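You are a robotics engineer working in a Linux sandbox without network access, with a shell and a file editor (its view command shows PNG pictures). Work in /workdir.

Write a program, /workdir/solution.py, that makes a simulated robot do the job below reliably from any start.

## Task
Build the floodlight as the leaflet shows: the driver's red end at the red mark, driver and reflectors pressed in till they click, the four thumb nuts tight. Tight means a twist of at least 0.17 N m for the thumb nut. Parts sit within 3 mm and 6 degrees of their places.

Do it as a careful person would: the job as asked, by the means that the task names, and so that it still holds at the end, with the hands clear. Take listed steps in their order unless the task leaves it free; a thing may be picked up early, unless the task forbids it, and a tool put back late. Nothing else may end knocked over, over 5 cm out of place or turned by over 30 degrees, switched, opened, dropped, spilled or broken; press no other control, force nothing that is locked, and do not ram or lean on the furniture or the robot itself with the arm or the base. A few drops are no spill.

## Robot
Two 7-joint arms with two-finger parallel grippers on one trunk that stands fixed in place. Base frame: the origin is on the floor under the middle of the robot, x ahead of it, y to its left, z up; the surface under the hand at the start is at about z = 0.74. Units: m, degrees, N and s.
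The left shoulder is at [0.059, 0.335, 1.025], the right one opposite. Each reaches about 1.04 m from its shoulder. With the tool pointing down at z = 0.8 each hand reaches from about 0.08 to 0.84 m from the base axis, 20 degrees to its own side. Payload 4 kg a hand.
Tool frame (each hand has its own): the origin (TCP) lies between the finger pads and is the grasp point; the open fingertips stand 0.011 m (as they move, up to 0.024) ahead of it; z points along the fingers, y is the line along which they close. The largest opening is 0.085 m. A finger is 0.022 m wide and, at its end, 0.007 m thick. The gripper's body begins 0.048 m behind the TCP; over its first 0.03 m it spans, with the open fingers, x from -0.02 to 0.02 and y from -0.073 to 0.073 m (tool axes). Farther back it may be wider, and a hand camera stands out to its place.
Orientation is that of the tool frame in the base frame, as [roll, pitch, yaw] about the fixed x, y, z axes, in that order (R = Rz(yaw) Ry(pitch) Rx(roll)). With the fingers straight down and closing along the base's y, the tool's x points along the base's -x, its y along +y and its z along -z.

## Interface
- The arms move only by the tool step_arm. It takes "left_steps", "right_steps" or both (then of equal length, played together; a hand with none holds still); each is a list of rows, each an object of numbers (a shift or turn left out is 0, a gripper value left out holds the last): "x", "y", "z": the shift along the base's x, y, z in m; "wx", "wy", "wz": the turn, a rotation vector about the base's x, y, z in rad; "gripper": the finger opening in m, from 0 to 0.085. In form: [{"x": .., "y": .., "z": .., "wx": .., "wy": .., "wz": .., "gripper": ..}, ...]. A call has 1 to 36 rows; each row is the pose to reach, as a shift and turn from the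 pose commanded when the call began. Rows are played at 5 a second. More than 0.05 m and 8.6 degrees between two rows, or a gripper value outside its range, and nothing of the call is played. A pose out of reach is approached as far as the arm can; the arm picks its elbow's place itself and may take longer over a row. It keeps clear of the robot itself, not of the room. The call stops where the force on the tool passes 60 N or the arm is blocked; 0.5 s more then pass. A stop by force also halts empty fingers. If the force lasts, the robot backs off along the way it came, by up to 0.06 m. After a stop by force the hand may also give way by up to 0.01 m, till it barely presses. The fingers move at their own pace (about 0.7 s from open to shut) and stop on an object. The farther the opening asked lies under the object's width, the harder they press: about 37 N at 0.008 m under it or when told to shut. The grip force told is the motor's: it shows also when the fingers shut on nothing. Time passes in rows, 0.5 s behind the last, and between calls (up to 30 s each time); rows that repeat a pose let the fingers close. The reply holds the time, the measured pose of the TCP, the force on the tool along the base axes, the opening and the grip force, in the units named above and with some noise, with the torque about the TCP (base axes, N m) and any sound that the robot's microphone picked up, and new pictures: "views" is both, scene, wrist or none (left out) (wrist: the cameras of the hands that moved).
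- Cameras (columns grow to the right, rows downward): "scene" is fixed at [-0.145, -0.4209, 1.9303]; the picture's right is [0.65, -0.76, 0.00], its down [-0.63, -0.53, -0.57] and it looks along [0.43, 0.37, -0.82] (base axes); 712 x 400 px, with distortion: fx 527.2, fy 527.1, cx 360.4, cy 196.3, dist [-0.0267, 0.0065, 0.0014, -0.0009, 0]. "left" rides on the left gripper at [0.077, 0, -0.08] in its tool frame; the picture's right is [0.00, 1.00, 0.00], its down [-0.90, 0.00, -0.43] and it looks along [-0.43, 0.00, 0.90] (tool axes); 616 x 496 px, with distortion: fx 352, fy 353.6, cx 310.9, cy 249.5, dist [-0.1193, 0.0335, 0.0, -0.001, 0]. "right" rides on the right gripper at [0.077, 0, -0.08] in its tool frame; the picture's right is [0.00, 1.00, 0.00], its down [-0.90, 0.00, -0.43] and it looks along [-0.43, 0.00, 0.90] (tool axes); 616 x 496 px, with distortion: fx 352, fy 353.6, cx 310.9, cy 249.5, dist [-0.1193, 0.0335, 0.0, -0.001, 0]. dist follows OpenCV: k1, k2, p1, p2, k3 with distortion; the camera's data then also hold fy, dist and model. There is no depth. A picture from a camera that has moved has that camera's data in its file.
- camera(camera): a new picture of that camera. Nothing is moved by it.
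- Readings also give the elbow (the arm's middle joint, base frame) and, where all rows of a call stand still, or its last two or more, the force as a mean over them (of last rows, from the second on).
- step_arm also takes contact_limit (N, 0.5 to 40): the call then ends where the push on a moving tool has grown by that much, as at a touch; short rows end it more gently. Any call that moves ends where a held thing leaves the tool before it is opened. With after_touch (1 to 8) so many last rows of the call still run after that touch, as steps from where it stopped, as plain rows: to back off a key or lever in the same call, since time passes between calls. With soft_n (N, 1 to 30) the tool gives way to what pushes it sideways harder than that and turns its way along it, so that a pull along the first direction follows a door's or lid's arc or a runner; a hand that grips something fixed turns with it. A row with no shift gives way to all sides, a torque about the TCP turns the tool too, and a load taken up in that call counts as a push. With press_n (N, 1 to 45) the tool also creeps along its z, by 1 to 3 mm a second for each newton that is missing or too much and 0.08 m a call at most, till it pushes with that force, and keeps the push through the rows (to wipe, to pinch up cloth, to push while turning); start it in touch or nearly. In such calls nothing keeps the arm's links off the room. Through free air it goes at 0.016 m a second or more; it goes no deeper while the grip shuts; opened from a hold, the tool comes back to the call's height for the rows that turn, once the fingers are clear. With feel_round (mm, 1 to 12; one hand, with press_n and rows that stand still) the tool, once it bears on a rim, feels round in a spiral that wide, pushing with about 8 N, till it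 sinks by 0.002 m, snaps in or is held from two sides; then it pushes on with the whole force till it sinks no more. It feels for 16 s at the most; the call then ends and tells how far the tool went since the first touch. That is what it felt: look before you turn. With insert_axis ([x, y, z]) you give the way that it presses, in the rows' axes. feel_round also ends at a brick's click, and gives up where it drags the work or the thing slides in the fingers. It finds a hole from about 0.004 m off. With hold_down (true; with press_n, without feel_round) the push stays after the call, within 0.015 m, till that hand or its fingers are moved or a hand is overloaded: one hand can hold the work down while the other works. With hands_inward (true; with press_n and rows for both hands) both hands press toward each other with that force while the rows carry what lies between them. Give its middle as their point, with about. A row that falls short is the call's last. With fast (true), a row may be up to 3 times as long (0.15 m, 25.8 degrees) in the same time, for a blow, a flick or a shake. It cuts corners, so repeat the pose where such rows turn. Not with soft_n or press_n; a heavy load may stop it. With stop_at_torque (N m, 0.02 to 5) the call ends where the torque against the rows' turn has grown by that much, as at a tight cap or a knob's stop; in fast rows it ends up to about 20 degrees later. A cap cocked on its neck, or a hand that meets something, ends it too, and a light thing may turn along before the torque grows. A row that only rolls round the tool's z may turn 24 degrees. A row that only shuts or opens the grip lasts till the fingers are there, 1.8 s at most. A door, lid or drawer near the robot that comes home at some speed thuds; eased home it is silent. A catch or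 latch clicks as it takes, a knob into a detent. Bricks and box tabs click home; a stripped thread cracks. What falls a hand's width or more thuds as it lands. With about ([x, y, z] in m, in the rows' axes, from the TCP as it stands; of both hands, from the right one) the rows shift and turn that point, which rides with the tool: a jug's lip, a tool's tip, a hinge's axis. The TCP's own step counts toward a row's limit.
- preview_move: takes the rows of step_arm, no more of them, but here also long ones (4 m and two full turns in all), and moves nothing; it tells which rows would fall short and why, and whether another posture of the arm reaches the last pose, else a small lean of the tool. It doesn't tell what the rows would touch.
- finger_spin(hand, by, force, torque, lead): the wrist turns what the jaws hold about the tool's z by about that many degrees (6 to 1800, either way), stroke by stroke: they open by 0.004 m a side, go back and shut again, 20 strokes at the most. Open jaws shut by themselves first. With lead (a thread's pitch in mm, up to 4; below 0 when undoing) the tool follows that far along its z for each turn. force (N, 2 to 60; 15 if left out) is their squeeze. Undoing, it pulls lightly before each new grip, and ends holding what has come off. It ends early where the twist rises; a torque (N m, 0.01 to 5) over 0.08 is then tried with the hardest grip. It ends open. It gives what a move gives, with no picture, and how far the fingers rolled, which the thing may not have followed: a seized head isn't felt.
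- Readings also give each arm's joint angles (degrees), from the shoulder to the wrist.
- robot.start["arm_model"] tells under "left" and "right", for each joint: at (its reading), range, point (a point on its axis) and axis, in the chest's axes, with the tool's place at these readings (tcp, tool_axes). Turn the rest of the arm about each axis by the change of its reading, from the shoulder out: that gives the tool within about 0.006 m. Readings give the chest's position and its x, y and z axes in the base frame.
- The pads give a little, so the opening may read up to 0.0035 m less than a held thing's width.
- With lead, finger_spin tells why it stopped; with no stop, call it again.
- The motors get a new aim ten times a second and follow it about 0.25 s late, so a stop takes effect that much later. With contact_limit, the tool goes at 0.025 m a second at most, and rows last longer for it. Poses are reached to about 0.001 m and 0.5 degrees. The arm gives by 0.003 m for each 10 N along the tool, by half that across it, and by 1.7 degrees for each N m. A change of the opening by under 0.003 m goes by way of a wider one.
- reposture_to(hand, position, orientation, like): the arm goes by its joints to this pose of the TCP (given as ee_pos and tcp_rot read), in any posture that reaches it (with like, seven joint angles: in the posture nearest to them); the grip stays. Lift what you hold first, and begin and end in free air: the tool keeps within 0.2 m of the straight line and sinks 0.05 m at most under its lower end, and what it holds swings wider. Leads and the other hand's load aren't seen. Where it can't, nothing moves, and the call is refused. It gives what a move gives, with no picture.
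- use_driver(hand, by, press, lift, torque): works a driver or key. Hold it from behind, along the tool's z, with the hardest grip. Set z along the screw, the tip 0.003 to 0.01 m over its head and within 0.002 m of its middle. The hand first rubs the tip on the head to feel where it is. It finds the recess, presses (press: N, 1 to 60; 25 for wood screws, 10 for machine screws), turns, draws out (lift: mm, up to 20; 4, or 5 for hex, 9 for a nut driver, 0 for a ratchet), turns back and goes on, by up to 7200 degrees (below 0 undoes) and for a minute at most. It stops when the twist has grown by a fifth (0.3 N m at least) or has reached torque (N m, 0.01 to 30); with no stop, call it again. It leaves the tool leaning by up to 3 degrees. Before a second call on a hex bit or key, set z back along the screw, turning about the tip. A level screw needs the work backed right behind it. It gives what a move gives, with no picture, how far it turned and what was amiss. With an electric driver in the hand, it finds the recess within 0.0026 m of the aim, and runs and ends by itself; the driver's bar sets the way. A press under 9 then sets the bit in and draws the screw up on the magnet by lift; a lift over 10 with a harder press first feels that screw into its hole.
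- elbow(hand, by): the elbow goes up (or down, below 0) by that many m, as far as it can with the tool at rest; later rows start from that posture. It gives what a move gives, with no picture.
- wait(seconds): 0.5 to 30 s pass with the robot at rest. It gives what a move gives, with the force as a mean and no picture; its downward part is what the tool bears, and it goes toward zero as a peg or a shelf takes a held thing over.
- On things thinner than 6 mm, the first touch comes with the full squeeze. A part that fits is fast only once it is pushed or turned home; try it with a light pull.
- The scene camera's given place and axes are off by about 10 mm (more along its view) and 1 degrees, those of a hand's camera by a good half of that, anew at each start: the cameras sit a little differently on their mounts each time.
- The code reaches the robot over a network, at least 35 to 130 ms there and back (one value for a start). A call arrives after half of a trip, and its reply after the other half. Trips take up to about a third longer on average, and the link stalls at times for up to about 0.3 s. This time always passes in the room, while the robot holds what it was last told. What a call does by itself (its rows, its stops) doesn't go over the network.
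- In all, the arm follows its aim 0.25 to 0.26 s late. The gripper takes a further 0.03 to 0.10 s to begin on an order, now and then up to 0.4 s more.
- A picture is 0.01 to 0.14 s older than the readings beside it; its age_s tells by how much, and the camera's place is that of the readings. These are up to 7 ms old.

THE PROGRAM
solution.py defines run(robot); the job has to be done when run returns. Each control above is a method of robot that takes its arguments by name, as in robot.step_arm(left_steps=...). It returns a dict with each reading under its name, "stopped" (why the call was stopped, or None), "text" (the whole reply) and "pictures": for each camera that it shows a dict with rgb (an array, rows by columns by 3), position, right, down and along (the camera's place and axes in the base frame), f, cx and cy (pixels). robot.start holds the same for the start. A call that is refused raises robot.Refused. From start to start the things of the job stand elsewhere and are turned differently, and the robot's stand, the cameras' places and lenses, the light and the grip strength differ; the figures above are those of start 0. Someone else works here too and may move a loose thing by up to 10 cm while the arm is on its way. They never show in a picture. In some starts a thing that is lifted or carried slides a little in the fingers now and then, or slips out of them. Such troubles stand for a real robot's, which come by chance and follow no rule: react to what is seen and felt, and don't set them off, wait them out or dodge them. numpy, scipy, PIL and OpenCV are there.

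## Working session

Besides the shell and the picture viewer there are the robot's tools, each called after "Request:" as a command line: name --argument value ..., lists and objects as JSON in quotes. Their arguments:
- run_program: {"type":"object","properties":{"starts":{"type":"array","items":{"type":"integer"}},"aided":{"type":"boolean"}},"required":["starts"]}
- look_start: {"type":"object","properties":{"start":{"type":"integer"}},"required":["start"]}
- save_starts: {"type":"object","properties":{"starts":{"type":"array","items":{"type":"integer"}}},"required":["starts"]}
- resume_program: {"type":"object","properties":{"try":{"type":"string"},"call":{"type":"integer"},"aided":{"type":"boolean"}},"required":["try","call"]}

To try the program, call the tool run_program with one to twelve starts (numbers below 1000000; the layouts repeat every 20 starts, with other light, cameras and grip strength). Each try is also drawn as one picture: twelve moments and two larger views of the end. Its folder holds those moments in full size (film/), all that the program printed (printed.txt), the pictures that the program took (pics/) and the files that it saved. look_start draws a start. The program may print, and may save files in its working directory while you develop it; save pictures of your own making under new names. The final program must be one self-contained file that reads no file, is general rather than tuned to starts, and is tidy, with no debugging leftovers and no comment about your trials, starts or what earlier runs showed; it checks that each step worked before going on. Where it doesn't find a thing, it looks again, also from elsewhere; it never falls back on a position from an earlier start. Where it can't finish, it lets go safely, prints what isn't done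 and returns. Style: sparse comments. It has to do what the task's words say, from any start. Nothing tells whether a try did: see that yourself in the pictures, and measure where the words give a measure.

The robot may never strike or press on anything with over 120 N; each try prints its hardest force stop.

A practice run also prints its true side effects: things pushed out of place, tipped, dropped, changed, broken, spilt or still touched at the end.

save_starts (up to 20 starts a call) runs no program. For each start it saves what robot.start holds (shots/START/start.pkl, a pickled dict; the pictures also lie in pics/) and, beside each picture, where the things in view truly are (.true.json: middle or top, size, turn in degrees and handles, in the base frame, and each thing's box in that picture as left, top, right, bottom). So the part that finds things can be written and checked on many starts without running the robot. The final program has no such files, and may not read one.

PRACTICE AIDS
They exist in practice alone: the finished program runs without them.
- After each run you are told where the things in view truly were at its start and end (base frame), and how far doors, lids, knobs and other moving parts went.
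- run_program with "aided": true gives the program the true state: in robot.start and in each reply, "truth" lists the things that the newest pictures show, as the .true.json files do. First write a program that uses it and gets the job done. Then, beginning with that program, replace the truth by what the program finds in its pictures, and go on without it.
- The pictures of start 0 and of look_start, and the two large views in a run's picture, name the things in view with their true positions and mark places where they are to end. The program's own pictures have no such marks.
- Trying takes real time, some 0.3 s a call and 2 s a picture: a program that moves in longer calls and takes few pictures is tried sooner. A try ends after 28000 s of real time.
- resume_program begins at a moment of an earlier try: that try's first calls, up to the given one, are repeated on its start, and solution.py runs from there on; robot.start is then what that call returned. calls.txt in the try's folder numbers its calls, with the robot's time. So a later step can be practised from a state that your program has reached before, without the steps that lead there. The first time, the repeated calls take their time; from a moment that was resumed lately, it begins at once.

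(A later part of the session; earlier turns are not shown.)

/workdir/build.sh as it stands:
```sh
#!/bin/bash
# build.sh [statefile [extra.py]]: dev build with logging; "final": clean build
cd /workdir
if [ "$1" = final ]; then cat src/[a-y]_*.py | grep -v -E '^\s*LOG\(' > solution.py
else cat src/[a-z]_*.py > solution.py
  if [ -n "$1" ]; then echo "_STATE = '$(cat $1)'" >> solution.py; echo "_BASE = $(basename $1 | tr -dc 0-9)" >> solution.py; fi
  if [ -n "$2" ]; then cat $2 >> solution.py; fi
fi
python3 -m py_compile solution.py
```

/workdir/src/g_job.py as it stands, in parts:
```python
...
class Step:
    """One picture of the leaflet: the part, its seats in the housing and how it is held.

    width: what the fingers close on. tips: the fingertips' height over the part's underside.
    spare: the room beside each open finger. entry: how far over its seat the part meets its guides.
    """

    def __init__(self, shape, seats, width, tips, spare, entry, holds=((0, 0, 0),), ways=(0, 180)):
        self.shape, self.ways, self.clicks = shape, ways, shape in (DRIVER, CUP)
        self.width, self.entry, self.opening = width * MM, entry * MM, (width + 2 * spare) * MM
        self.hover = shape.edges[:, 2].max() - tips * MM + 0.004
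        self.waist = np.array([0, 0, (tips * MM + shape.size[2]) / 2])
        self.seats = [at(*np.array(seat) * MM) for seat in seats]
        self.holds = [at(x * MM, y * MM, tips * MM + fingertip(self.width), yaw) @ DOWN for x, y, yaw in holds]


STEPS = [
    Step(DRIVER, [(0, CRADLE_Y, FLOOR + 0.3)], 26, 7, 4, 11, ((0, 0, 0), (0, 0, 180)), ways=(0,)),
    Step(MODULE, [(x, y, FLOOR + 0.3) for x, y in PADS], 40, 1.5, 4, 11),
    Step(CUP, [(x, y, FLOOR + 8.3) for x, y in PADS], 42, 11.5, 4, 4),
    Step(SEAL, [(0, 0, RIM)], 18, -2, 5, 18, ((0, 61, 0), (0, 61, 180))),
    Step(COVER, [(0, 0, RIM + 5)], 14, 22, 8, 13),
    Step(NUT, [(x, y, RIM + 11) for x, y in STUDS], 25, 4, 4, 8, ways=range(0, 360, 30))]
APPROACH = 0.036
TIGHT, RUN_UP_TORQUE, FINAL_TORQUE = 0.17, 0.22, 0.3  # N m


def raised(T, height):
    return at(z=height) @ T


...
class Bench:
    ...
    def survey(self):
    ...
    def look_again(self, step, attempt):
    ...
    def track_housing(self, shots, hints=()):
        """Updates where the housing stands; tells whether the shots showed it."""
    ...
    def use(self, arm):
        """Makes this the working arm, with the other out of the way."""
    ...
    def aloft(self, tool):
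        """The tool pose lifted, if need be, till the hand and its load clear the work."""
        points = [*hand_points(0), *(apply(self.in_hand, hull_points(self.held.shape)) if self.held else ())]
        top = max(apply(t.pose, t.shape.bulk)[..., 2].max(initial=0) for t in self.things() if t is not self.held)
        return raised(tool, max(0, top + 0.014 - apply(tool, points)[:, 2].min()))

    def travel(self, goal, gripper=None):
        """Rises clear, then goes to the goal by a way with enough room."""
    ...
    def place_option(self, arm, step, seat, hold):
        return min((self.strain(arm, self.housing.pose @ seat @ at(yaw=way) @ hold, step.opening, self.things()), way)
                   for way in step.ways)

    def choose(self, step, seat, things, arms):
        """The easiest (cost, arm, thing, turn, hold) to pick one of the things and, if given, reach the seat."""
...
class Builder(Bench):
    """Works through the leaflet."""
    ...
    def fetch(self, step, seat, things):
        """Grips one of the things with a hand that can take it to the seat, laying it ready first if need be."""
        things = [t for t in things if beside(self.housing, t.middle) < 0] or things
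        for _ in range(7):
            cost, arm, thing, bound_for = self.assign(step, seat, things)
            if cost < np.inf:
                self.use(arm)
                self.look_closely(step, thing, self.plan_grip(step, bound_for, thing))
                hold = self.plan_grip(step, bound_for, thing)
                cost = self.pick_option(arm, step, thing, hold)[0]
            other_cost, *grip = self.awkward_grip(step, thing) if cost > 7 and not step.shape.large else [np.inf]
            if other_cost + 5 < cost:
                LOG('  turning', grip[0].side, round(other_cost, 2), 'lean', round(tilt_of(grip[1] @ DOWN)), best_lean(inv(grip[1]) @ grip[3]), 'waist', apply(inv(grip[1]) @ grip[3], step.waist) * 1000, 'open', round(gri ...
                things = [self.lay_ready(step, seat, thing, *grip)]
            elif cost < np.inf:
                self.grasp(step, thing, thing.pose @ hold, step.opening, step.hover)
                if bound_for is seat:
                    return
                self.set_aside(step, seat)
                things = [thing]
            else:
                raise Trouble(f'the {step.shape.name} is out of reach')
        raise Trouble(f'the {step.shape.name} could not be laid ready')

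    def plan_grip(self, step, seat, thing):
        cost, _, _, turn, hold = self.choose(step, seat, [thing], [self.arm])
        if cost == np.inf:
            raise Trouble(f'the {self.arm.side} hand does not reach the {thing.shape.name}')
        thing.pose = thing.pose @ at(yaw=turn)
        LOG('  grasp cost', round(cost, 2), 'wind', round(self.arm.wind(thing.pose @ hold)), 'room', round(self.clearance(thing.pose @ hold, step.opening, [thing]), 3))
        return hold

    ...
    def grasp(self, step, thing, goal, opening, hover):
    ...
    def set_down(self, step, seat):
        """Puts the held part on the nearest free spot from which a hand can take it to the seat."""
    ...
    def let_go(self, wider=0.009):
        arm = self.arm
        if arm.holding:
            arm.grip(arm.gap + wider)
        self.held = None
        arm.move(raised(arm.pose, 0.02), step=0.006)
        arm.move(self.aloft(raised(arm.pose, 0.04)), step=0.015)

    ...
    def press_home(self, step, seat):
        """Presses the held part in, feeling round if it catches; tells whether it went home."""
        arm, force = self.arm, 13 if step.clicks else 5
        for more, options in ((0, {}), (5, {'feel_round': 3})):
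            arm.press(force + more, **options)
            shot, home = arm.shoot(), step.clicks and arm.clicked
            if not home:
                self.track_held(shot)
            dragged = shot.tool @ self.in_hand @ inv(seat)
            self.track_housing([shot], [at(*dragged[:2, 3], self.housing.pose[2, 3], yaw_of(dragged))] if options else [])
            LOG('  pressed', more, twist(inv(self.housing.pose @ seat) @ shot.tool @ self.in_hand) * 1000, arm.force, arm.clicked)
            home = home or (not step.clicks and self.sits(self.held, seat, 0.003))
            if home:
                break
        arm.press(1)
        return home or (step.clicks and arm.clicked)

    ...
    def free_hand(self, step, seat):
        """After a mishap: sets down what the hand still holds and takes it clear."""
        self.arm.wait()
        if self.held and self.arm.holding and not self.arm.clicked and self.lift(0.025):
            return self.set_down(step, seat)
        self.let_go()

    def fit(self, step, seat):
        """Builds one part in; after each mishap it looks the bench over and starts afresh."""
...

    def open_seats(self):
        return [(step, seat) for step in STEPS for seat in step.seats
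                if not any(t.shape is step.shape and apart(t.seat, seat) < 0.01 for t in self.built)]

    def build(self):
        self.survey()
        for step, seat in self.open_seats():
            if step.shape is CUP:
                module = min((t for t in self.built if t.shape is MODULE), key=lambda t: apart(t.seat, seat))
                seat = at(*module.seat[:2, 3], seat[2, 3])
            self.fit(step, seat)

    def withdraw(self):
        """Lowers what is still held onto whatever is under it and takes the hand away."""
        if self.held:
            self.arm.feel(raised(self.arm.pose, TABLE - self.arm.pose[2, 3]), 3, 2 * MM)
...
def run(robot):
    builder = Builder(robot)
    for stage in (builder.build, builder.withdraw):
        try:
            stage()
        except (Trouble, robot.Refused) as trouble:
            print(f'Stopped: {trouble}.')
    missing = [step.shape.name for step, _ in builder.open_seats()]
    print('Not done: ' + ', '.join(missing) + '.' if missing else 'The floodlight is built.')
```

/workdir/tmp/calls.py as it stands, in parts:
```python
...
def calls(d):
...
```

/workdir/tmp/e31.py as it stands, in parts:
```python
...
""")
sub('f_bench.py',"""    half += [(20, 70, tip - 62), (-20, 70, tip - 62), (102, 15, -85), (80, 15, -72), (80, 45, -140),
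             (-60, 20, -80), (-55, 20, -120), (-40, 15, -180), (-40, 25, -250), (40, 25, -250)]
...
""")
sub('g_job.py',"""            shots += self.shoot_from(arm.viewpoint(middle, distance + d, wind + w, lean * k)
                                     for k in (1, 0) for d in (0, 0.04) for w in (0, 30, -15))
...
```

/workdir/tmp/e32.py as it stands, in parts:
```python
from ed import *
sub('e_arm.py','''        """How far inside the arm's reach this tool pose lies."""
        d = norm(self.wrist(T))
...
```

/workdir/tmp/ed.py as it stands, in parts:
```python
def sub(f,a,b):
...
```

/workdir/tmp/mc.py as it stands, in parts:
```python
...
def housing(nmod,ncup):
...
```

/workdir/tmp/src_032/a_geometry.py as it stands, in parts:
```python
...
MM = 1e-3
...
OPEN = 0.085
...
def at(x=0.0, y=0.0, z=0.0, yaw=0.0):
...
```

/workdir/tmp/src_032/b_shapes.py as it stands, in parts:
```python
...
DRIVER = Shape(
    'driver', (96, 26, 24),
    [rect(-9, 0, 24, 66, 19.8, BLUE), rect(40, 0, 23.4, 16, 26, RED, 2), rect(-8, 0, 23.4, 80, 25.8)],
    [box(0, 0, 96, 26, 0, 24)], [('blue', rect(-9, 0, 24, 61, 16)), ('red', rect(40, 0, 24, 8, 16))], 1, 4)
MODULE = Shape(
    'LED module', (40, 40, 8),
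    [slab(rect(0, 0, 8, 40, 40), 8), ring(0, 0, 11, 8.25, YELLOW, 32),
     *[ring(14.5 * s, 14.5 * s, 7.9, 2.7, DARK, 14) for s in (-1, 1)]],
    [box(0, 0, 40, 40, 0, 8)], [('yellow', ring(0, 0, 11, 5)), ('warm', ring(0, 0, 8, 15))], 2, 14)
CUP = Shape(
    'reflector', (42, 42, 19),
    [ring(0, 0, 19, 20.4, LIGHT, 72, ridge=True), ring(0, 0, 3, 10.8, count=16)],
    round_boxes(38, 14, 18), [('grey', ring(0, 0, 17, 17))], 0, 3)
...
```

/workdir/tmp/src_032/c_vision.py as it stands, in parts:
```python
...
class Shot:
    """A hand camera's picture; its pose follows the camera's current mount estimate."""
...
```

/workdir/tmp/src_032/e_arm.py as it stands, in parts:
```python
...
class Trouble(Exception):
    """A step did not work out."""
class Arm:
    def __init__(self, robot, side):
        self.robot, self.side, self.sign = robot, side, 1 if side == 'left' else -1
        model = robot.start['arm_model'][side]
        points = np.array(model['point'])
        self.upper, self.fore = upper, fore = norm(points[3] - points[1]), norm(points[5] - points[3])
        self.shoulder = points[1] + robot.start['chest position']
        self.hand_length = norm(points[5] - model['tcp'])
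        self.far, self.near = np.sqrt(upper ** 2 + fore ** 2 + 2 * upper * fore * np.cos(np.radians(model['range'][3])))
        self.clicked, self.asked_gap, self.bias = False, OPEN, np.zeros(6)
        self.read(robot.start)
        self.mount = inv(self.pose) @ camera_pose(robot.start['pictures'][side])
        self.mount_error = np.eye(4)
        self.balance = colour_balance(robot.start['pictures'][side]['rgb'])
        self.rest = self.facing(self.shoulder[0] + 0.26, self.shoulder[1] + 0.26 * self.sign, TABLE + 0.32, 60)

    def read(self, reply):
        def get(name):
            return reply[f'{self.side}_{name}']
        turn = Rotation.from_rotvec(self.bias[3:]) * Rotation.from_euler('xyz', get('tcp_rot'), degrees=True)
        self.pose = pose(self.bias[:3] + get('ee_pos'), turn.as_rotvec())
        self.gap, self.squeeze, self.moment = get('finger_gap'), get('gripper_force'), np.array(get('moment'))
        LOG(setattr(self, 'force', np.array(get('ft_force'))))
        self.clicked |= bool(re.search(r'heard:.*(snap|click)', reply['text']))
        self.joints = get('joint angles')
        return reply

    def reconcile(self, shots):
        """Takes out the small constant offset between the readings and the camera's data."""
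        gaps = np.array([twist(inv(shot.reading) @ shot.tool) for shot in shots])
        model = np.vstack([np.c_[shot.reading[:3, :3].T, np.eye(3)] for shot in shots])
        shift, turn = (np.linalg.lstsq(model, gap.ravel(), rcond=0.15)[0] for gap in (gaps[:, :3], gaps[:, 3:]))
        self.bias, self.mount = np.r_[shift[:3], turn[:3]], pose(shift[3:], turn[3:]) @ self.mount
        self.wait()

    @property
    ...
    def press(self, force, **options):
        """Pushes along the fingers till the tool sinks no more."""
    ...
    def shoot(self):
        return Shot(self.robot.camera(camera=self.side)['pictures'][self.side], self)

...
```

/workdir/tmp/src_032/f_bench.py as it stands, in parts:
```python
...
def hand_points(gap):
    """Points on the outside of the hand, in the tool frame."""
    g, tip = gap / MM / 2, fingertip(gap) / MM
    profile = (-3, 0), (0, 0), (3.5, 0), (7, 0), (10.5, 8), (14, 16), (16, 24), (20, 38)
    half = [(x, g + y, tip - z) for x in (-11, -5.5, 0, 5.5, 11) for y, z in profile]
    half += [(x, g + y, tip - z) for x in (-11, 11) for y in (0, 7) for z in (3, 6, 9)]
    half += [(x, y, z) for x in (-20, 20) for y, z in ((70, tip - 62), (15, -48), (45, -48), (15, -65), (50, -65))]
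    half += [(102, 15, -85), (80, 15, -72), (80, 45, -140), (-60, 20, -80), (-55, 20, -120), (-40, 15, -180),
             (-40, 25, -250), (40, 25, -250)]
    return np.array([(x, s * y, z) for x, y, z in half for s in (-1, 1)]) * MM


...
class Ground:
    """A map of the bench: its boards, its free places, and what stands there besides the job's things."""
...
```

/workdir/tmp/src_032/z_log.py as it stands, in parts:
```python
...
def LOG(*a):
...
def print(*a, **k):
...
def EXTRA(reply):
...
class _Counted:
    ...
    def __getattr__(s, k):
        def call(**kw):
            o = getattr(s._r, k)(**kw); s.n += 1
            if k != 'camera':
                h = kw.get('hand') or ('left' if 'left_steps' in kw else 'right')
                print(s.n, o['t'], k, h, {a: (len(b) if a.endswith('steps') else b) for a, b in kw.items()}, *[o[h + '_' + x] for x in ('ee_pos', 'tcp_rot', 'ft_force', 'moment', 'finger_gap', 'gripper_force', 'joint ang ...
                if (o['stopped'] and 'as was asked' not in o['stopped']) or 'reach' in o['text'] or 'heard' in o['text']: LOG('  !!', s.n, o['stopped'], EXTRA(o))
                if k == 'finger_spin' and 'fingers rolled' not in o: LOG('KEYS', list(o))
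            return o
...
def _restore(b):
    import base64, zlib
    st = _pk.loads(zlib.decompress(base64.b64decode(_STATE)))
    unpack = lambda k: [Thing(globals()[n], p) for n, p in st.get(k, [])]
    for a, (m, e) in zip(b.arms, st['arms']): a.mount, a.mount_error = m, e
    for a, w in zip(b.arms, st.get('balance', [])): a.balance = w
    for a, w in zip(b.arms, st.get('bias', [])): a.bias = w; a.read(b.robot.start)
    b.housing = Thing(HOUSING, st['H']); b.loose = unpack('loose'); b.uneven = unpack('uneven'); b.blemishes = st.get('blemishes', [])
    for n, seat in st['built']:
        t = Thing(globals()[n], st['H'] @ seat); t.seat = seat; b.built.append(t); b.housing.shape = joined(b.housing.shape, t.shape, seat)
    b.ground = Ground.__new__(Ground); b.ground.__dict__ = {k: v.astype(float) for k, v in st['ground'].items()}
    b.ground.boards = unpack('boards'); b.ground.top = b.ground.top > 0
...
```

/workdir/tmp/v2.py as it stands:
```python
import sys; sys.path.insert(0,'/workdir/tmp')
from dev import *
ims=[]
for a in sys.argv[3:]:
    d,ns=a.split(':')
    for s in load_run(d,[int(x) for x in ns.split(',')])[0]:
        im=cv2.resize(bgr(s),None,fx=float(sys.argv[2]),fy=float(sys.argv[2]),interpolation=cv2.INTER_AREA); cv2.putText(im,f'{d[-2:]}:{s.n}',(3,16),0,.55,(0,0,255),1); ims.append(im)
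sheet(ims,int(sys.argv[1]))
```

```bash
cd /workdir; cd tmp; cat > e34.py <<'E'
from ed import *
sub('e_arm.py',"self.clicked, self.asked_gap, self.bias = False, OPEN, np.zeros(6)","self.clicked, self.latched, self.asked_gap, self.bias = False, 0, OPEN, np.zeros(6)")
sub('e_arm.py',"""        self.clicked |= bool(re.search(r'heard:.*(snap|click)', reply['text']))
        self.joints = get('joint angles')
        return reply
""","""        self.joints = get('joint angles')
        return self.listen(reply)

    def listen(self, reply):
        \"\"\"Keeps count of the latches: each snaps as it takes and pops as it lets go.\"\"\"
        sounds = ' '.join(re.findall(r'heard:.*', reply['text']))
        snaps = sounds.count('snap') + sounds.count('click')
        self.clicked |= snaps > 0
        self.latched += snaps - sounds.count('pop')
        return reply
""")
sub('e_arm.py',"return Shot(self.robot.camera(camera=self.side)['pictures'][self.side], self)","return Shot(self.listen(self.robot.camera(camera=self.side))['pictures'][self.side], self)")
sub('g_job.py',"""                things = [thing]
            else:
                raise Trouble(f'the {step.shape.name} is out of reach')
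        raise Trouble(f'the {step.shape.name} could not be laid ready')
""","""                things = [thing]
        raise Trouble(f'no hand can take the {step.shape.name} to its seat')
""")
sub('g_job.py',"""        cost, _, _, turn, hold = self.choose(step, seat, [thing], [self.arm])
        if cost == np.inf:
            raise Trouble(f'the {self.arm.side} hand does not reach the {thing.shape.name}')
        thing.pose = thing.pose @ at(yaw=turn)
        LOG('  grasp cost', round(cost, 2),""","""        *_, turn, hold = self.choose(step, seat, [thing], [self.arm])
        thing.pose = thing.pose @ at(yaw=turn)
        LOG('  grasp cost', round(_[0], 2),""")
sub('g_job.py',"""    def open_seats(self):""","""    def press_again(self, step, thing):
        (_, way), arm, hold = min(((self.place_option(arm, step, thing.seat, hold), arm, hold)
                                   for arm in self.arms for hold in step.holds), key=lambda option: option[0])
        grip = thing.seat @ at(yaw=way) @ hold
        self.use(arm)
        self.travel(self.aloft(raised(self.housing.pose @ grip, 0.05)), step.opening)
        if not self.track_housing([arm.shoot()]):
            self.look_again(step, 0)
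            self.use(arm)
        try:
            self.grasp(step, thing, self.housing.pose @ grip, step.opening, step.hover)
            arm.press(LATCH_FORCE)
            arm.press(1)
        except Trouble as trouble:
            print(f'Not pressed: {trouble}.')
        self.let_go()

    def unlatched(self):
        return sum(t.shape in (DRIVER, CUP) for t in self.built) > self.left.latched + self.right.latched

    def secure_latches(self):
        \"\"\"After a pop, presses the latched parts, the latest first, till one clicks in again.\"\"\"
        for thing, step in itertools.product(self.built[::-1] * 2, STEPS):
            if step.clicks and step.shape is thing.shape and self.unlatched():
                print(f'A latch has let go: pressing the {thing.shape.name} again.')
                self.press_again(step, thing)

    def open_seats(self):""")
sub('g_job.py',"""            self.fit(step, seat)

""","""            self.fit(step, seat)
            if step.shape in (DRIVER, MODULE, CUP):
                self.secure_latches()

""")
sub('g_job.py',"arm, force = self.arm, 13 if step.clicks else 5","arm, force = self.arm, LATCH_FORCE if step.clicks else 5")
sub('g_job.py',"APPROACH = 0.036\n","APPROACH = 0.036\nLATCH_FORCE = 13\n")
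sub('g_job.py',"""    missing = [step.shape.name for step, _ in builder.open_seats()]
""","""    missing = [step.shape.name for step, _ in builder.open_seats()]
    if builder.unlatched():
        missing.append('a latch that was heard to let go')
""")
sub('z_log.py',"""    b.ground = Ground.__new__""","""    b.left.latched = sum(t.shape in (DRIVER, CUP) for t in b.built)
    b.ground = Ground.__new__""")
sub('z_log.py',"""            if k != 'camera':""","""            if k == 'camera' and 'heard' in o['text']: LOG('  !! camera', s.n, EXTRA(o))
            if k != 'camera':""")
E
python3 e34.py; cat > x_pop.py <<'E'
def _b(self):
    self.survey()
    self.left.latched -= 1
    self.secure_latches()
    LOG('latched', self.left.latched, self.right.latched)
    LOG(self.robot.camera(camera='left')['text'])
Builder.build = _b
E
cd ..; ./build.sh runs/032_start84/state86.txt tmp/x_pop.py
```

```text
(no output)
```

Request:
resume_program --try "032_start84" --call 86

```text
start 84: the program ran to its end; ended at 281 s after 27 calls; force stops 0; side effects: none; picture: runs/034_start84/film.png
truly, at the start (base frame, m): floodlight housing middle [0.441, 0.235, 0.772], turned -169.0 degrees; led module middle [0.528, -0.01, 0.759], turned -90.0 degrees; led module middle [0.528, -0.082, 0.759], turned -90.0 degrees; led module middle [0.528, -0.154, 0.759], turned -90.0 degrees; seal frame middle [0.406, 0.494, 0.76], turned -89.0 degrees; glazed cover middle [0.591, 0.525, 0.778], turned 90.0 degrees; led driver middle [0.6, -0.082, 0.758], turned -90.0 degrees; reflector cup middle [0.407, 0.089, 0.749], turned -127.0 degrees; reflector cup middle [0.636, 0.234, 0.749], turned 147.0 degrees; reflector cup middle [0.437, -0.125, 0.755], turned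 165.0 degrees; thumb nut middle [0.414, 0.009, 0.754], turned 44.0 degrees; thumb nut middle [0.38, -0.055, 0.754], turned 90.0 degrees; thumb nut middle [0.38, -0.109, 0.754], turned 90.0 degrees; thumb nut middle [0.56, -0.263, 0.748], turned 121.0 degrees; address label middle [0.645, -0.345, 0.815], turned -90.0 degrees; floodlight parts board middle [0.488, -0.082, 0.747], turned -90.0 degrees
truly, at the end (base frame, m): floodlight housing middle [0.441, 0.235, 0.772], turned -169.0 degrees; led module middle [0.528, -0.01, 0.759], turned -90.0 degrees; led module middle [0.528, -0.082, 0.759], turned -90.0 degrees; led module middle [0.528, -0.154, 0.759], turned -90.0 degrees; seal frame middle [0.406, 0.494, 0.76], turned -89.0 degrees; glazed cover middle [0.591, 0.525, 0.778], turned 90.0 degrees; led driver middle [0.445, 0.213, 0.77], turned -169.0 degrees; reflector cup middle [0.407, 0.089, 0.749], turned -127.0 degrees; reflector cup middle [0.437, -0.125, 0.755], turned 165.0 degrees; thumb nut middle [0.414, 0.009, 0.754], turned 44.0 degrees; thumb nut middle [0.38, -0.055, 0.754], turned 90.0 degrees; thumb nut middle [0.38, -0.109, 0.754], turned 90.0 degrees; thumb nut middle [0.56, -0.263, 0.748], turned 121.0 degrees; floodlight cover board middle [0.482, 0.495, 0.749], turned -89.0 degrees; red banana plug middle [0.569, -0.66, 0.746], turned 0.0 degrees; red banana plug middle [0.611, -0.66, 0.746], turned 0.0 degrees
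A latch has let go: pressing the driver again.
Not pressed: the fingers met something beside the driver.
A latch has let go: pressing the driver again.
Not pressed: the fingers met something beside the driver.
Not done: LED module, LED module, LED module, reflector, reflector, reflector, seal frame, cover, thumb nut, thumb nut, thumb nut, thumb nut, a latch that was heard to let go.
```

```bash
cd /workdir; sed -E "s/stopped in row.*\['heard/['heard/" runs/034_start84/log.txt | cut -c1-100
```

```text
A latch has let go: pressing the driver again.
  housing 0.77 466 [-0.6  0.6  0.2 -0.1  0.3  1.6]
  before 0.83 [  0.1  -0.    0.4 -13.7   4.8  -3.1]
Not pressed: the fingers met something beside the driver.
A latch has let go: pressing the driver again.
  housing 0.79 482 [-0.1 -0.   0.1 -0.1  0.3 -0.1]
  before 0.83 [  0.2   0.1   0.3 -17.6   4.6  -2.9]
Not pressed: the fingers met something beside the driver.
latched 0 0
taken
Not done: LED module, LED module, LED module, reflector, reflector, reflector, seal frame, cover, th
```

```bash
cd /workdir; python3 tmp/calls.py 034_start84 88 112 | cut -c1-150; python3 tmp/calls.py 033_start84 88 100 | cut -c1-150; cd tmp; python3 v2.py 3 0.8 034_start84:2,4 033_start84:2
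```

```text
89 232.4 step_a r {'steps': 36} [ 320.  -595.  1061.4] [-179.9    0.    75. ] [-0.3  0.8  0.2] -0.01 35.5 0.1 
90 236.2 repost r {} [ 317.9 -594.8 1059.8] [-179.8   -0.2   75.1] [ 0.2 -0.8 -0.2] 0.02 35.5 0.1 
91 242.4 step_a l {'steps': 25} [442.8 214.9 841.8] [-179.8    0.3   10.9] [-0.2  0.3  0.3] 0.02 34.2 0.0 
93 244.6 step_a l {'steps': 7} [445.7 212.3 841.9] [180.   -0.1  11.2] [0.4 0.1 0.3] 0.01 34.2 0.1 
94 246.8 step_a l {'steps': 8, 'limit': 7} [444.8 214.5 809.3] [-180.    -0.1   11.3] [-0.2 -0.5 -0.4] 0.01 34.2 0.0 
95 248.0 step_a l {'steps': 3} [445.5 212.7 809.6] [-179.7    0.3   10.9] [-0.2 -0.4  0.3] -0.04 34.2 0.0 
96 249.2 step_a l {'steps': 3} [444.8 213.6 809.5] [179.9   0.1  10.9] [-0.1  0.4 -0.3] 0.01 34.2 0.2 
98 252.2 step_a l {'steps': 19, 'limit': 5} [444.6 213.7 798.9] [179.9   0.1  10.9] [ 0.1  0.9 -0.3] 0.01 34.2 0.0 stopped in row 11 (left hand): the 
99 254.4 step_a l {'steps': 8} [445.  212.8 819.2] [179.9   0.1  10.9] [ 0.4 -0.9 -0.6] -0.01 34.2 0.0 
100 256.4 step_a l {'steps': 7} [444.5 212.8 858.4] [179.9   0.1  10.9] [ 0.4 -0.5  0.4] -0.01 34.2 0.1 
101 258.4 step_a l {'steps': 7} [444.7 213.6 843. ] [-179.7    0.3   11.4] [ 0.8  0.4 -0.7] -0.03 34.2 0.0 
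103 260.6 step_a l {'steps': 7} [444.9 213.5 842.3] [-180.    -0.3   10.9] [ 0.3  0.4 -0.6] 0.0 34.2 0.1 
104 262.8 step_a l {'steps': 8, 'limit': 7} [443.  214.2 809. ] [179.9   0.1  10.9] [-0.1 -0.9  0.2] -0.02 34.2 0.1 
105 264.0 step_a l {'steps': 3} [445.2 212.8 810. ] [-179.7    0.3   11.4] [-0.6  0.   0.3] -0.02 34.2 0.1 
107 267.0 step_a l {'steps': 20, 'limit': 5} [445.8 213.5 800. ] [-179.6    0.3   11.4] [-0.9  0.4  0. ] 0.0 34.2 0.0 stopped in row 11 (left hand): t
108 269.2 step_a l {'steps': 8} [445.7 211.8 820.3] [-179.7    0.3   11.4] [ 0.2  0.4 -1. ] 0.01 34.2 0.0 
109 271.2 step_a l {'steps': 7} [446.4 211.6 859.5] [-179.8    0.1   11.1] [-0.1  0.   0.1] 0.02 34.2 0.1 
111 273.5 step_a l {'steps': 8} [445.7 211.5 881.1] [-179.8    0.1   11.1] [0.5 0.3 0.1] -0.02 34.2 0.1 
112 275.5 step_a l {'steps': 7} [445.9 212.6 920.8] [-179.8    0.1   11.1] [ 0.1 -0.4 -0.3] -0.01 34.2 0.1 
90 231.4 step_a r {'steps': 30} [445.1 212.4 842.8] [ 179.9    0.  -169. ] [ 0.4 -0.4  0.3] -0.02 34.1 0.0 
91 233.7 step_a r {'steps': 8, 'limit': 7} [446.6 214.5 809.1] [ 179.9    0.  -169. ] [ 0.7  0.4 -0.5] 0.02 34.1 0.0 
92 234.9 step_a r {'steps': 3} [445.2 212.5 808.8] [ 180.    -0.3 -169.3] [-0.9  1.   0.3] 0.01 34.1 0.1 
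93 236.1 step_a r {'steps': 3} [445.4 213.2 810.1] [ 180.    -0.3 -169.3] [0.8 0.1 0.4] 0.02 34.1 0.1 
95 240.8 step_a r {'steps': 20, 'limit': 5} [444.8 214.1 787.7] [-180.    -0.3 -168.8] [ 0.  -0.3 -0.5] 0.05 34.1 0.0 
96 242.0 step_a r {'steps': 3} [444.6 214.1 788.7] [ 179.8    0.2 -169.3] [-0.3  0.7 -0.2] -0.01 34.1 0.0 
97 243.2 step_a r {'steps': 3} [445.3 214.1 787.7] [ 179.8   -0.1 -168.9] [ 0.9  3.8 -1.2] 0.03 33.6 0.1 
98 244.6 step_a r {'steps': 3} [445.5 213.6 787.5] [ 179.8   -0.1 -168.9] [ 0.1  0.  -0.5] 0.03 26.2 32.8 
99 246.3 step_a r {'steps': 6, 'ess_n': 13} [445.4 213.2 787.7] [ 179.8   -0.1 -168.9] [-3.4 -5.3 12.3] 0.01 26.2 32.7 None ['heard: snap']
100 248.1 step_a r {'steps': 6, 'ess_n': 1} [445.4 213.1 787.7] [ 179.9   -0.1 -168.9] [-0.3  0.1  0.6] 0.0 26.2 33.1 
```

View /workdir/tmp/a.png

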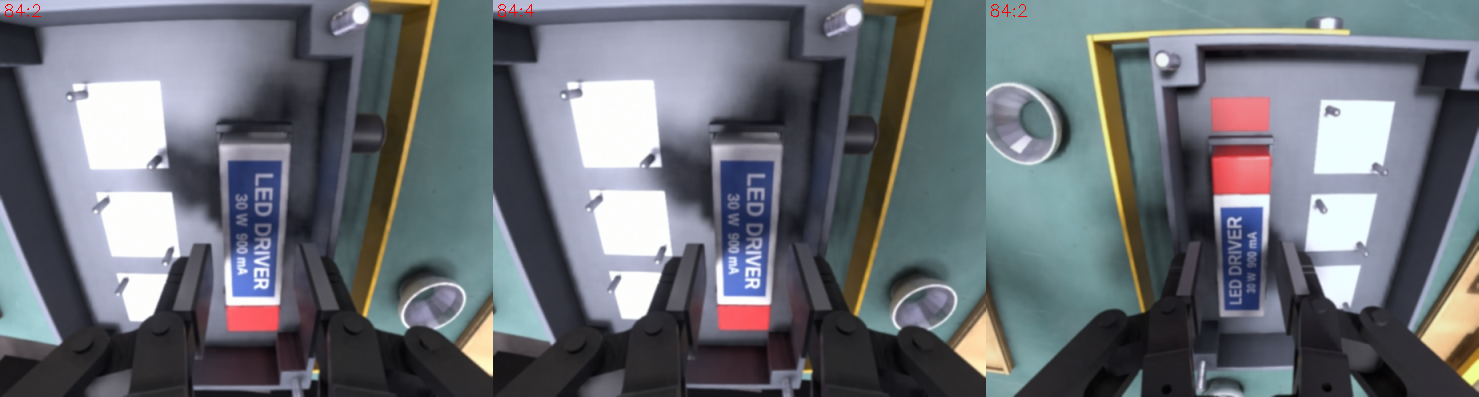

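```bash
cd /workdir; python3 - <<'E'
import glob,re,numpy as np
for d in sorted(glob.glob('runs/03[02]_start*')):
    L=open(d+'/calls_full.txt').read().split('\n'); prev=None; out=[]
    for i,l in enumerate(L):
        m=re.match(r"(\d+) \S+ step_arm (\w+) (\{.*?\}) (\[.*?\]) (\[.*?\]) (\[.*?\]) (\[.*?\]) (\S+) (\S+)",l)
        if not m: continue
        r=dict(n=int(m[1]),kw=m[3],p=np.array(eval(m[4])),rot=eval(m[5]),f=np.array(eval(m[6])),gap=float(m[8]),sq=float(m[9]))
        if prev and "'press_n': 1}" in prev['kw'] and r['sq']<2 and 0.024<prev['gap']<0.027:
            a=np.radians(r['rot'][2]); y=np.array([np.sin(a),-np.cos(a),0])
            print(d[-11:],r['n'],'z',r['p'][2],'shift',round((r['p']-prev['p'])@y*1000,1),'force',round(r['f']@y,1),'gap',r['gap']); break
        prev=r
E
```

```text
030_start71 87 z 0.7876 shift 0.5 force 2.5 gap 0.0348
030_start72 83 z 0.7878 shift -1.1 force -1.1 gap 0.0349
030_start73 124 z 0.7872 shift 1.5 force 0.6 gap 0.0348
030_start74 83 z 0.7887 shift -0.4 force -3.4 gap 0.0346
030_start75 129 z 0.7879 shift -1.0 force -0.2 gap 0.0345
030_start76 86 z 0.7887 shift -0.6 force -2.6 gap 0.0348
030_start77 83 z 0.7889 shift 0.4 force 2.9 gap 0.035
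030_start78 87 z 0.7894 shift 0.9 force 3.1 gap 0.0348
030_start79 87 z 0.7891 shift -0.9 force -1.3 gap 0.0347
030_start80 86 z 0.7884 shift -1.1 force -0.7 gap 0.0352
032_start81 86 z 0.79 shift -0.5 force -3.5 gap 0.0347
032_start82 86 z 0.7884 shift 0.1 force 0.3 gap 0.035
032_start83 85 z 0.7876 shift -1.0 force -2.1 gap 0.0347
032_start84 83 z 0.7974 shift -0.6 force -1.5 gap 0.0346
032_start85 185 z 0.7918 shift -0.6 force -2.7 gap 0.0347
032_start86 86 z 0.7916 shift -0.0 force -3.5 gap 0.035
032_start87 89 z 0.7886 shift 0.8 force 3.2 gap 0.0346
032_start88 88 z 0.7896 shift -0.2 force -0.8 gap 0.0349
032_start89 86 z 0.7891 shift 0.6 force 1.6 gap 0.0346
032_start90 85 z 0.7884 shift 0.5 force 1.1 gap 0.0348
```

```bash
cd /workdir/tmp; cat > e35.py <<'E'
from ed import *
sub('f_bench.py',"(7, 0), (10.5, 8), (14, 16), (16, 24), (20, 38)","(7, 0), (13, 9), (14.5, 16), (16, 24), (20, 38)")
sub('g_job.py',"""    spare: the room beside each open finger. entry: how far over its seat the part meets its guides.
""","""    spare: the room beside each open finger. entry: how far over its seat the part meets its guides.
    release: by how much the fingers may open at the seat.
""")
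sub('g_job.py',"holds=((0, 0, 0),), ways=(0, 180)):\n        self.shape, self.ways, self.clicks = shape, ways, shape in (DRIVER, CUP)","holds=((0, 0, 0),), ways=(0, 180), release=9):\n        self.shape, self.ways, self.clicks, self.release = shape, ways, shape in (DRIVER, CUP), release * MM")
sub('g_job.py',"(0, 0, 180)), ways=(0,)),","(0, 0, 180)), ways=(0,), release=4),")
sub('g_job.py',"""                    self.let_go()
                    self.inspect""","""                    self.let_go(step.release)
                    self.inspect""")
sub('g_job.py',"""            return self.set_down(step, seat)
        self.let_go()
""","""            return self.set_down(step, seat)
        self.let_go(step.release)
""")
sub('g_job.py',"""        grip = thing.seat @ at(yaw=way) @ hold
""","""        grip, opening = thing.seat @ at(yaw=way) @ hold, step.width + step.release
""")
sub('g_job.py',"@ grip, 0.05)), step.opening)","@ grip, 0.05)), opening)")
sub('g_job.py',"self.housing.pose @ grip, step.opening, step.hover)","self.housing.pose @ grip, opening, step.hover)")
sub('g_job.py',"""            print(f'Not pressed: {trouble}.')
        self.let_go()
""","""            print(f'Not pressed: {trouble}.')
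        self.let_go(step.release)
""")
sub('e_arm.py',"return Shot(self.listen(self.robot.camera(camera=self.side))['pictures'][self.side], self)","return Shot(self.robot.camera(camera=self.side)['pictures'][self.side], self)")
sub('e_arm.py',"""        return self.listen(reply)

    def listen(self, reply):""","""        self.listen(reply['text'])
        return reply

    def listen(self, text):""")
sub('e_arm.py',"re.findall(r'heard:.*', reply['text']))","re.findall(r'heard:.*', text))")
sub('e_arm.py',"""sounds.count('pop')
        return reply
""","""sounds.count('pop')
""")
E
python3 e35.py; cd ..; ./build.sh runs/032_start84/state86.txt tmp/x_pop.py
```

```text
(no output)
```

Request:
resume_program --try "032_start84" --call 86

```text
start 84: the program ran to its end; ended at 282 s after 28 calls; force stops 0; side effects: none; picture: runs/035_start84/film.png
truly, at the start (base frame, m): floodlight housing middle [0.441, 0.235, 0.772], turned -169.0 degrees; led module middle [0.528, -0.01, 0.759], turned -90.0 degrees; led module middle [0.528, -0.082, 0.759], turned -90.0 degrees; led module middle [0.528, -0.154, 0.759], turned -90.0 degrees; seal frame middle [0.406, 0.494, 0.76], turned -89.0 degrees; glazed cover middle [0.591, 0.525, 0.778], turned 90.0 degrees; led driver middle [0.6, -0.082, 0.758], turned -90.0 degrees; reflector cup middle [0.407, 0.089, 0.749], turned -127.0 degrees; reflector cup middle [0.636, 0.234, 0.749], turned 147.0 degrees; reflector cup middle [0.437, -0.125, 0.755], turned 165.0 degrees; thumb nut middle [0.414, 0.009, 0.754], turned 44.0 degrees; thumb nut middle [0.38, -0.055, 0.754], turned 90.0 degrees; thumb nut middle [0.38, -0.109, 0.754], turned 90.0 degrees; thumb nut middle [0.56, -0.263, 0.748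], turned 121.0 degrees; address label middle [0.645, -0.345, 0.815], turned -90.0 degrees; floodlight parts board middle [0.488, -0.082, 0.747], turned -90.0 degrees
truly, at the end (base frame, m): floodlight housing middle [0.441, 0.235, 0.772], turned -169.0 degrees; led module middle [0.528, -0.01, 0.759], turned -90.0 degrees; led module middle [0.528, -0.082, 0.759], turned -90.0 degrees; led module middle [0.528, -0.154, 0.759], turned -90.0 degrees; seal frame middle [0.406, 0.494, 0.76], turned -89.0 degrees; glazed cover middle [0.591, 0.525, 0.778], turned 90.0 degrees; led driver middle [0.445, 0.213, 0.77], turned -169.0 degrees; reflector cup middle [0.407, 0.089, 0.749], turned -127.0 degrees; reflector cup middle [0.437, -0.125, 0.755], turned 165.0 degrees; thumb nut middle [0.414, 0.009, 0.754], turned 44.0 degrees; thumb nut middle [0.38, -0.055, 0.754], turned 90.0 degrees; thumb nut middle [0.38, -0.109, 0.754], turned 90.0 degrees; thumb nut middle [0.56, -0.263, 0.748], turned 121.0 degrees; floodlight cover board middle [0.482, 0.495, 0.749], turned -89.0 degrees; red banana plug middle [0.569, -0.66, 0.746], turned 0.0 degrees; red banana plug middle [0.611, -0.66, 0.746], turned 0.0 degrees
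A latch has let go: pressing the driver again.
Not done: LED module, LED module, LED module, reflector, reflector, reflector, seal frame, cover, thumb nut, thumb nut, thumb nut, thumb nut.
```

```bash
cd /workdir; sed -E "s/stopped in row.*\['heard/['heard/" runs/035_start84/log.txt | cut -c1-100;  python3 tmp/calls.py 035_start84 94 112 | cut -c1-150; grep -E "^(seal|reflector)" runs/032_start84/log.txt
```

```text
A latch has let go: pressing the driver again.
  housing 0.72 428 [-0.5  0.6  0.2 -0.   0.2  1.3]
  before 0.86 [-0.   0.2  0.3 -3.   4.9 -2.8]
  gap 0.0258 32.5 [-0.7 -0.3 -0.4]
  !! 106 None ['heard: snap']
latched 1 0
taken
Not done: LED module, LED module, LED module, reflector, reflector, reflector, seal frame, cover, th
94 246.8 step_a l {'steps': 8, 'limit': 7} [445.1 214.8 809.4] [179.8   0.   11.4] [-0.2 -0.1  0.3] -0.01 30.2 0.0 
95 248.0 step_a l {'steps': 3} [445.2 212.4 808.9] [-179.8    0.1   10.9] [ 0.5 -1.  -0.2] -0.01 30.2 0.1 
96 249.2 step_a l {'steps': 3} [445.2 212.4 810.3] [-179.8    0.1   10.9] [ 0.2 -0.3  0.2] -0.01 30.2 0.0 
97 250.4 step_a l {'steps': 3} [444.5 213.4 809.3] [-179.8    0.1   10.9] [ 0.3 -0.2 -0.9] 0.0 30.2 0.1 
99 254.9 step_a l {'steps': 19, 'limit': 5} [444.  213.6 788.6] [180.    0.1  11.2] [-0.7 -0.9 -0.4] -0.01 30.2 0.0 
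100 256.1 step_a l {'steps': 3} [444.1 213.5 788.7] [180.    0.1  11.1] [-0.8 -0.1 -0.2] 0.02 30.2 0.1 
101 257.3 step_a l {'steps': 3} [444.4 212.8 788.7] [180.    0.1  11.1] [-0.4  0.9  0.4] 0.0 30.2 0.1 
102 258.5 step_a l {'steps': 3} [443.9 213.6 788.9] [180.    0.1  11.1] [ 0.2  0.  -0.2] 0.01 30.2 0.1 
103 259.7 step_a l {'steps': 3} [445.5 214.2 788.8] [180.    0.1  11.1] [0.5 0.3 0.4] 0.01 30.2 0.0 
104 260.9 step_a l {'steps': 3} [444.9 212.8 789. ] [180.    0.1  11.1] [ 0.1 -0.3 -0.3] -0.02 30.2 0.1 
105 262.3 step_a l {'steps': 3} [445.  212.9 789. ] [180.    0.1  11.1] [-0.7 -0.3 -0.4] 0.0 25.8 32.5 
106 264.3 step_a l {'steps': 6, 'ess_n': 13} [444.9 213.2 789.1] [180.    0.1  11.1] [-3.5  0.2 13.4] -0.03 25.8 33.3 None ['heard: snap']
107 266.1 step_a l {'steps': 6, 'ess_n': 1} [444.8 213.5 788.9] [180.    0.1  11.1] [0.  0.5 2.7] -0.02 25.8 33.4 
108 267.5 step_a l {'steps': 3} [444.6 213.3 788. ] [180.    0.1  11.1] [ 1.2 -0.5  0.5] -0.01 30.1 0.1 
109 269.7 step_a l {'steps': 8} [444.6 212.9 808.3] [180.    0.1  11.1] [-0.1  0.   0.1] 0.02 30.1 0.1 
110 271.7 step_a l {'steps': 7} [445.3 212.8 850.3] [180.    0.1  11.1] [-0.4  0.1 -0.3] 0.0 30.1 0.0 
112 274.0 step_a l {'steps': 8} [444.7 212.7 868.9] [180.    0.1  11.1] [ 0.1 -0.4 -0.3] -0.01 30.1 0.1 
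reflector left 0.2 call 186
reflector left 0.21 call 230
reflector left 0.23 call 267
seal frame left 0.31 call 304
```

```bash
cd /workdir; ./build.sh runs/032_start84/state304.txt tmp/x_pop.py
```

```text
(no output)
```

Request:
resume_program --try "032_start84" --call 304

```text
start 84: the program ran to its end; ended at 706 s after 60 calls; force stops 0; side effects: none; picture: runs/036_start84/film.png
truly, at the start (base frame, m): floodlight housing middle [0.441, 0.235, 0.772], turned -169.0 degrees; led module middle [0.528, -0.01, 0.759], turned -90.0 degrees; led module middle [0.528, -0.082, 0.759], turned -90.0 degrees; led module middle [0.528, -0.154, 0.759], turned -90.0 degrees; seal frame middle [0.406, 0.494, 0.76], turned -89.0 degrees; glazed cover middle [0.591, 0.525, 0.778], turned 90.0 degrees; led driver middle [0.6, -0.082, 0.758], turned -90.0 degrees; reflector cup middle [0.407, 0.089, 0.749], turned -127.0 degrees; reflector cup middle [0.636, 0.234, 0.749], turned 147.0 degrees; reflector cup middle [0.437, -0.125, 0.755], turned 165.0 degrees; thumb nut middle [0.414, 0.009, 0.754], turned 44.0 degrees; thumb nut middle [0.38, -0.055, 0.754], turned 90.0 degrees; thumb nut middle [0.38, -0.109, 0.754], turned 90.0 degrees; thumb nut middle [0.56, -0.263, 0.748], turned 121.0 degrees; address label middle [0.645, -0.345, 0.815], turned -90.0 degrees; floodlight parts board middle [0.488, -0.082, 0.747], turned -90.0 degrees
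truly, at the end (base frame, m): floodlight housing middle [0.441, 0.234, 0.772], turned -169.0 degrees; led module middle [0.483, 0.279, 0.763], turned 11.0 degrees; led module middle [0.422, 0.277, 0.763], turned 11.0 degrees; led module middle [0.384, 0.261, 0.763], turned 11.0 degrees; seal frame middle [0.406, 0.494, 0.76], turned -89.0 degrees; glazed cover middle [0.591, 0.525, 0.778], turned 90.0 degrees; led driver middle [0.445, 0.213, 0.77], turned -169.0 degrees; reflector cup middle [0.407, 0.089, 0.749], turned -127.0 degrees; reflector cup middle [0.432, 0.27, 0.777], turned -121.0 degrees; reflector cup middle [0.384, 0.261, 0.776], turned -71.0 degrees; thumb nut middle [0.414, 0.009, 0.754], turned 44.0 degrees; thumb nut middle [0.38, -0.055, 0.754], turned 90.0 degrees; thumb nut middle [0.38, -0.109, 0.754], turned 90.0 degrees; thumb nut middle [0.56, -0.263, 0.748], turned 121.0 degrees; floodlight cover board middle [0.482, 0.495, 0.749], turned -89.0 degrees; red banana plug middle [0.569, -0.66, 0.746], turned 0.0 degrees
A latch has let go: pressing the reflector again.
A latch has let go: pressing the reflector again.
A latch has let go: pressing the reflector again.
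Not pressed: the reflector is no longer between the fingers.
A latch has let go: pressing the driver again.
Not done: seal frame, cover, thumb nut, thumb nut, thumb nut, thumb nut.
```

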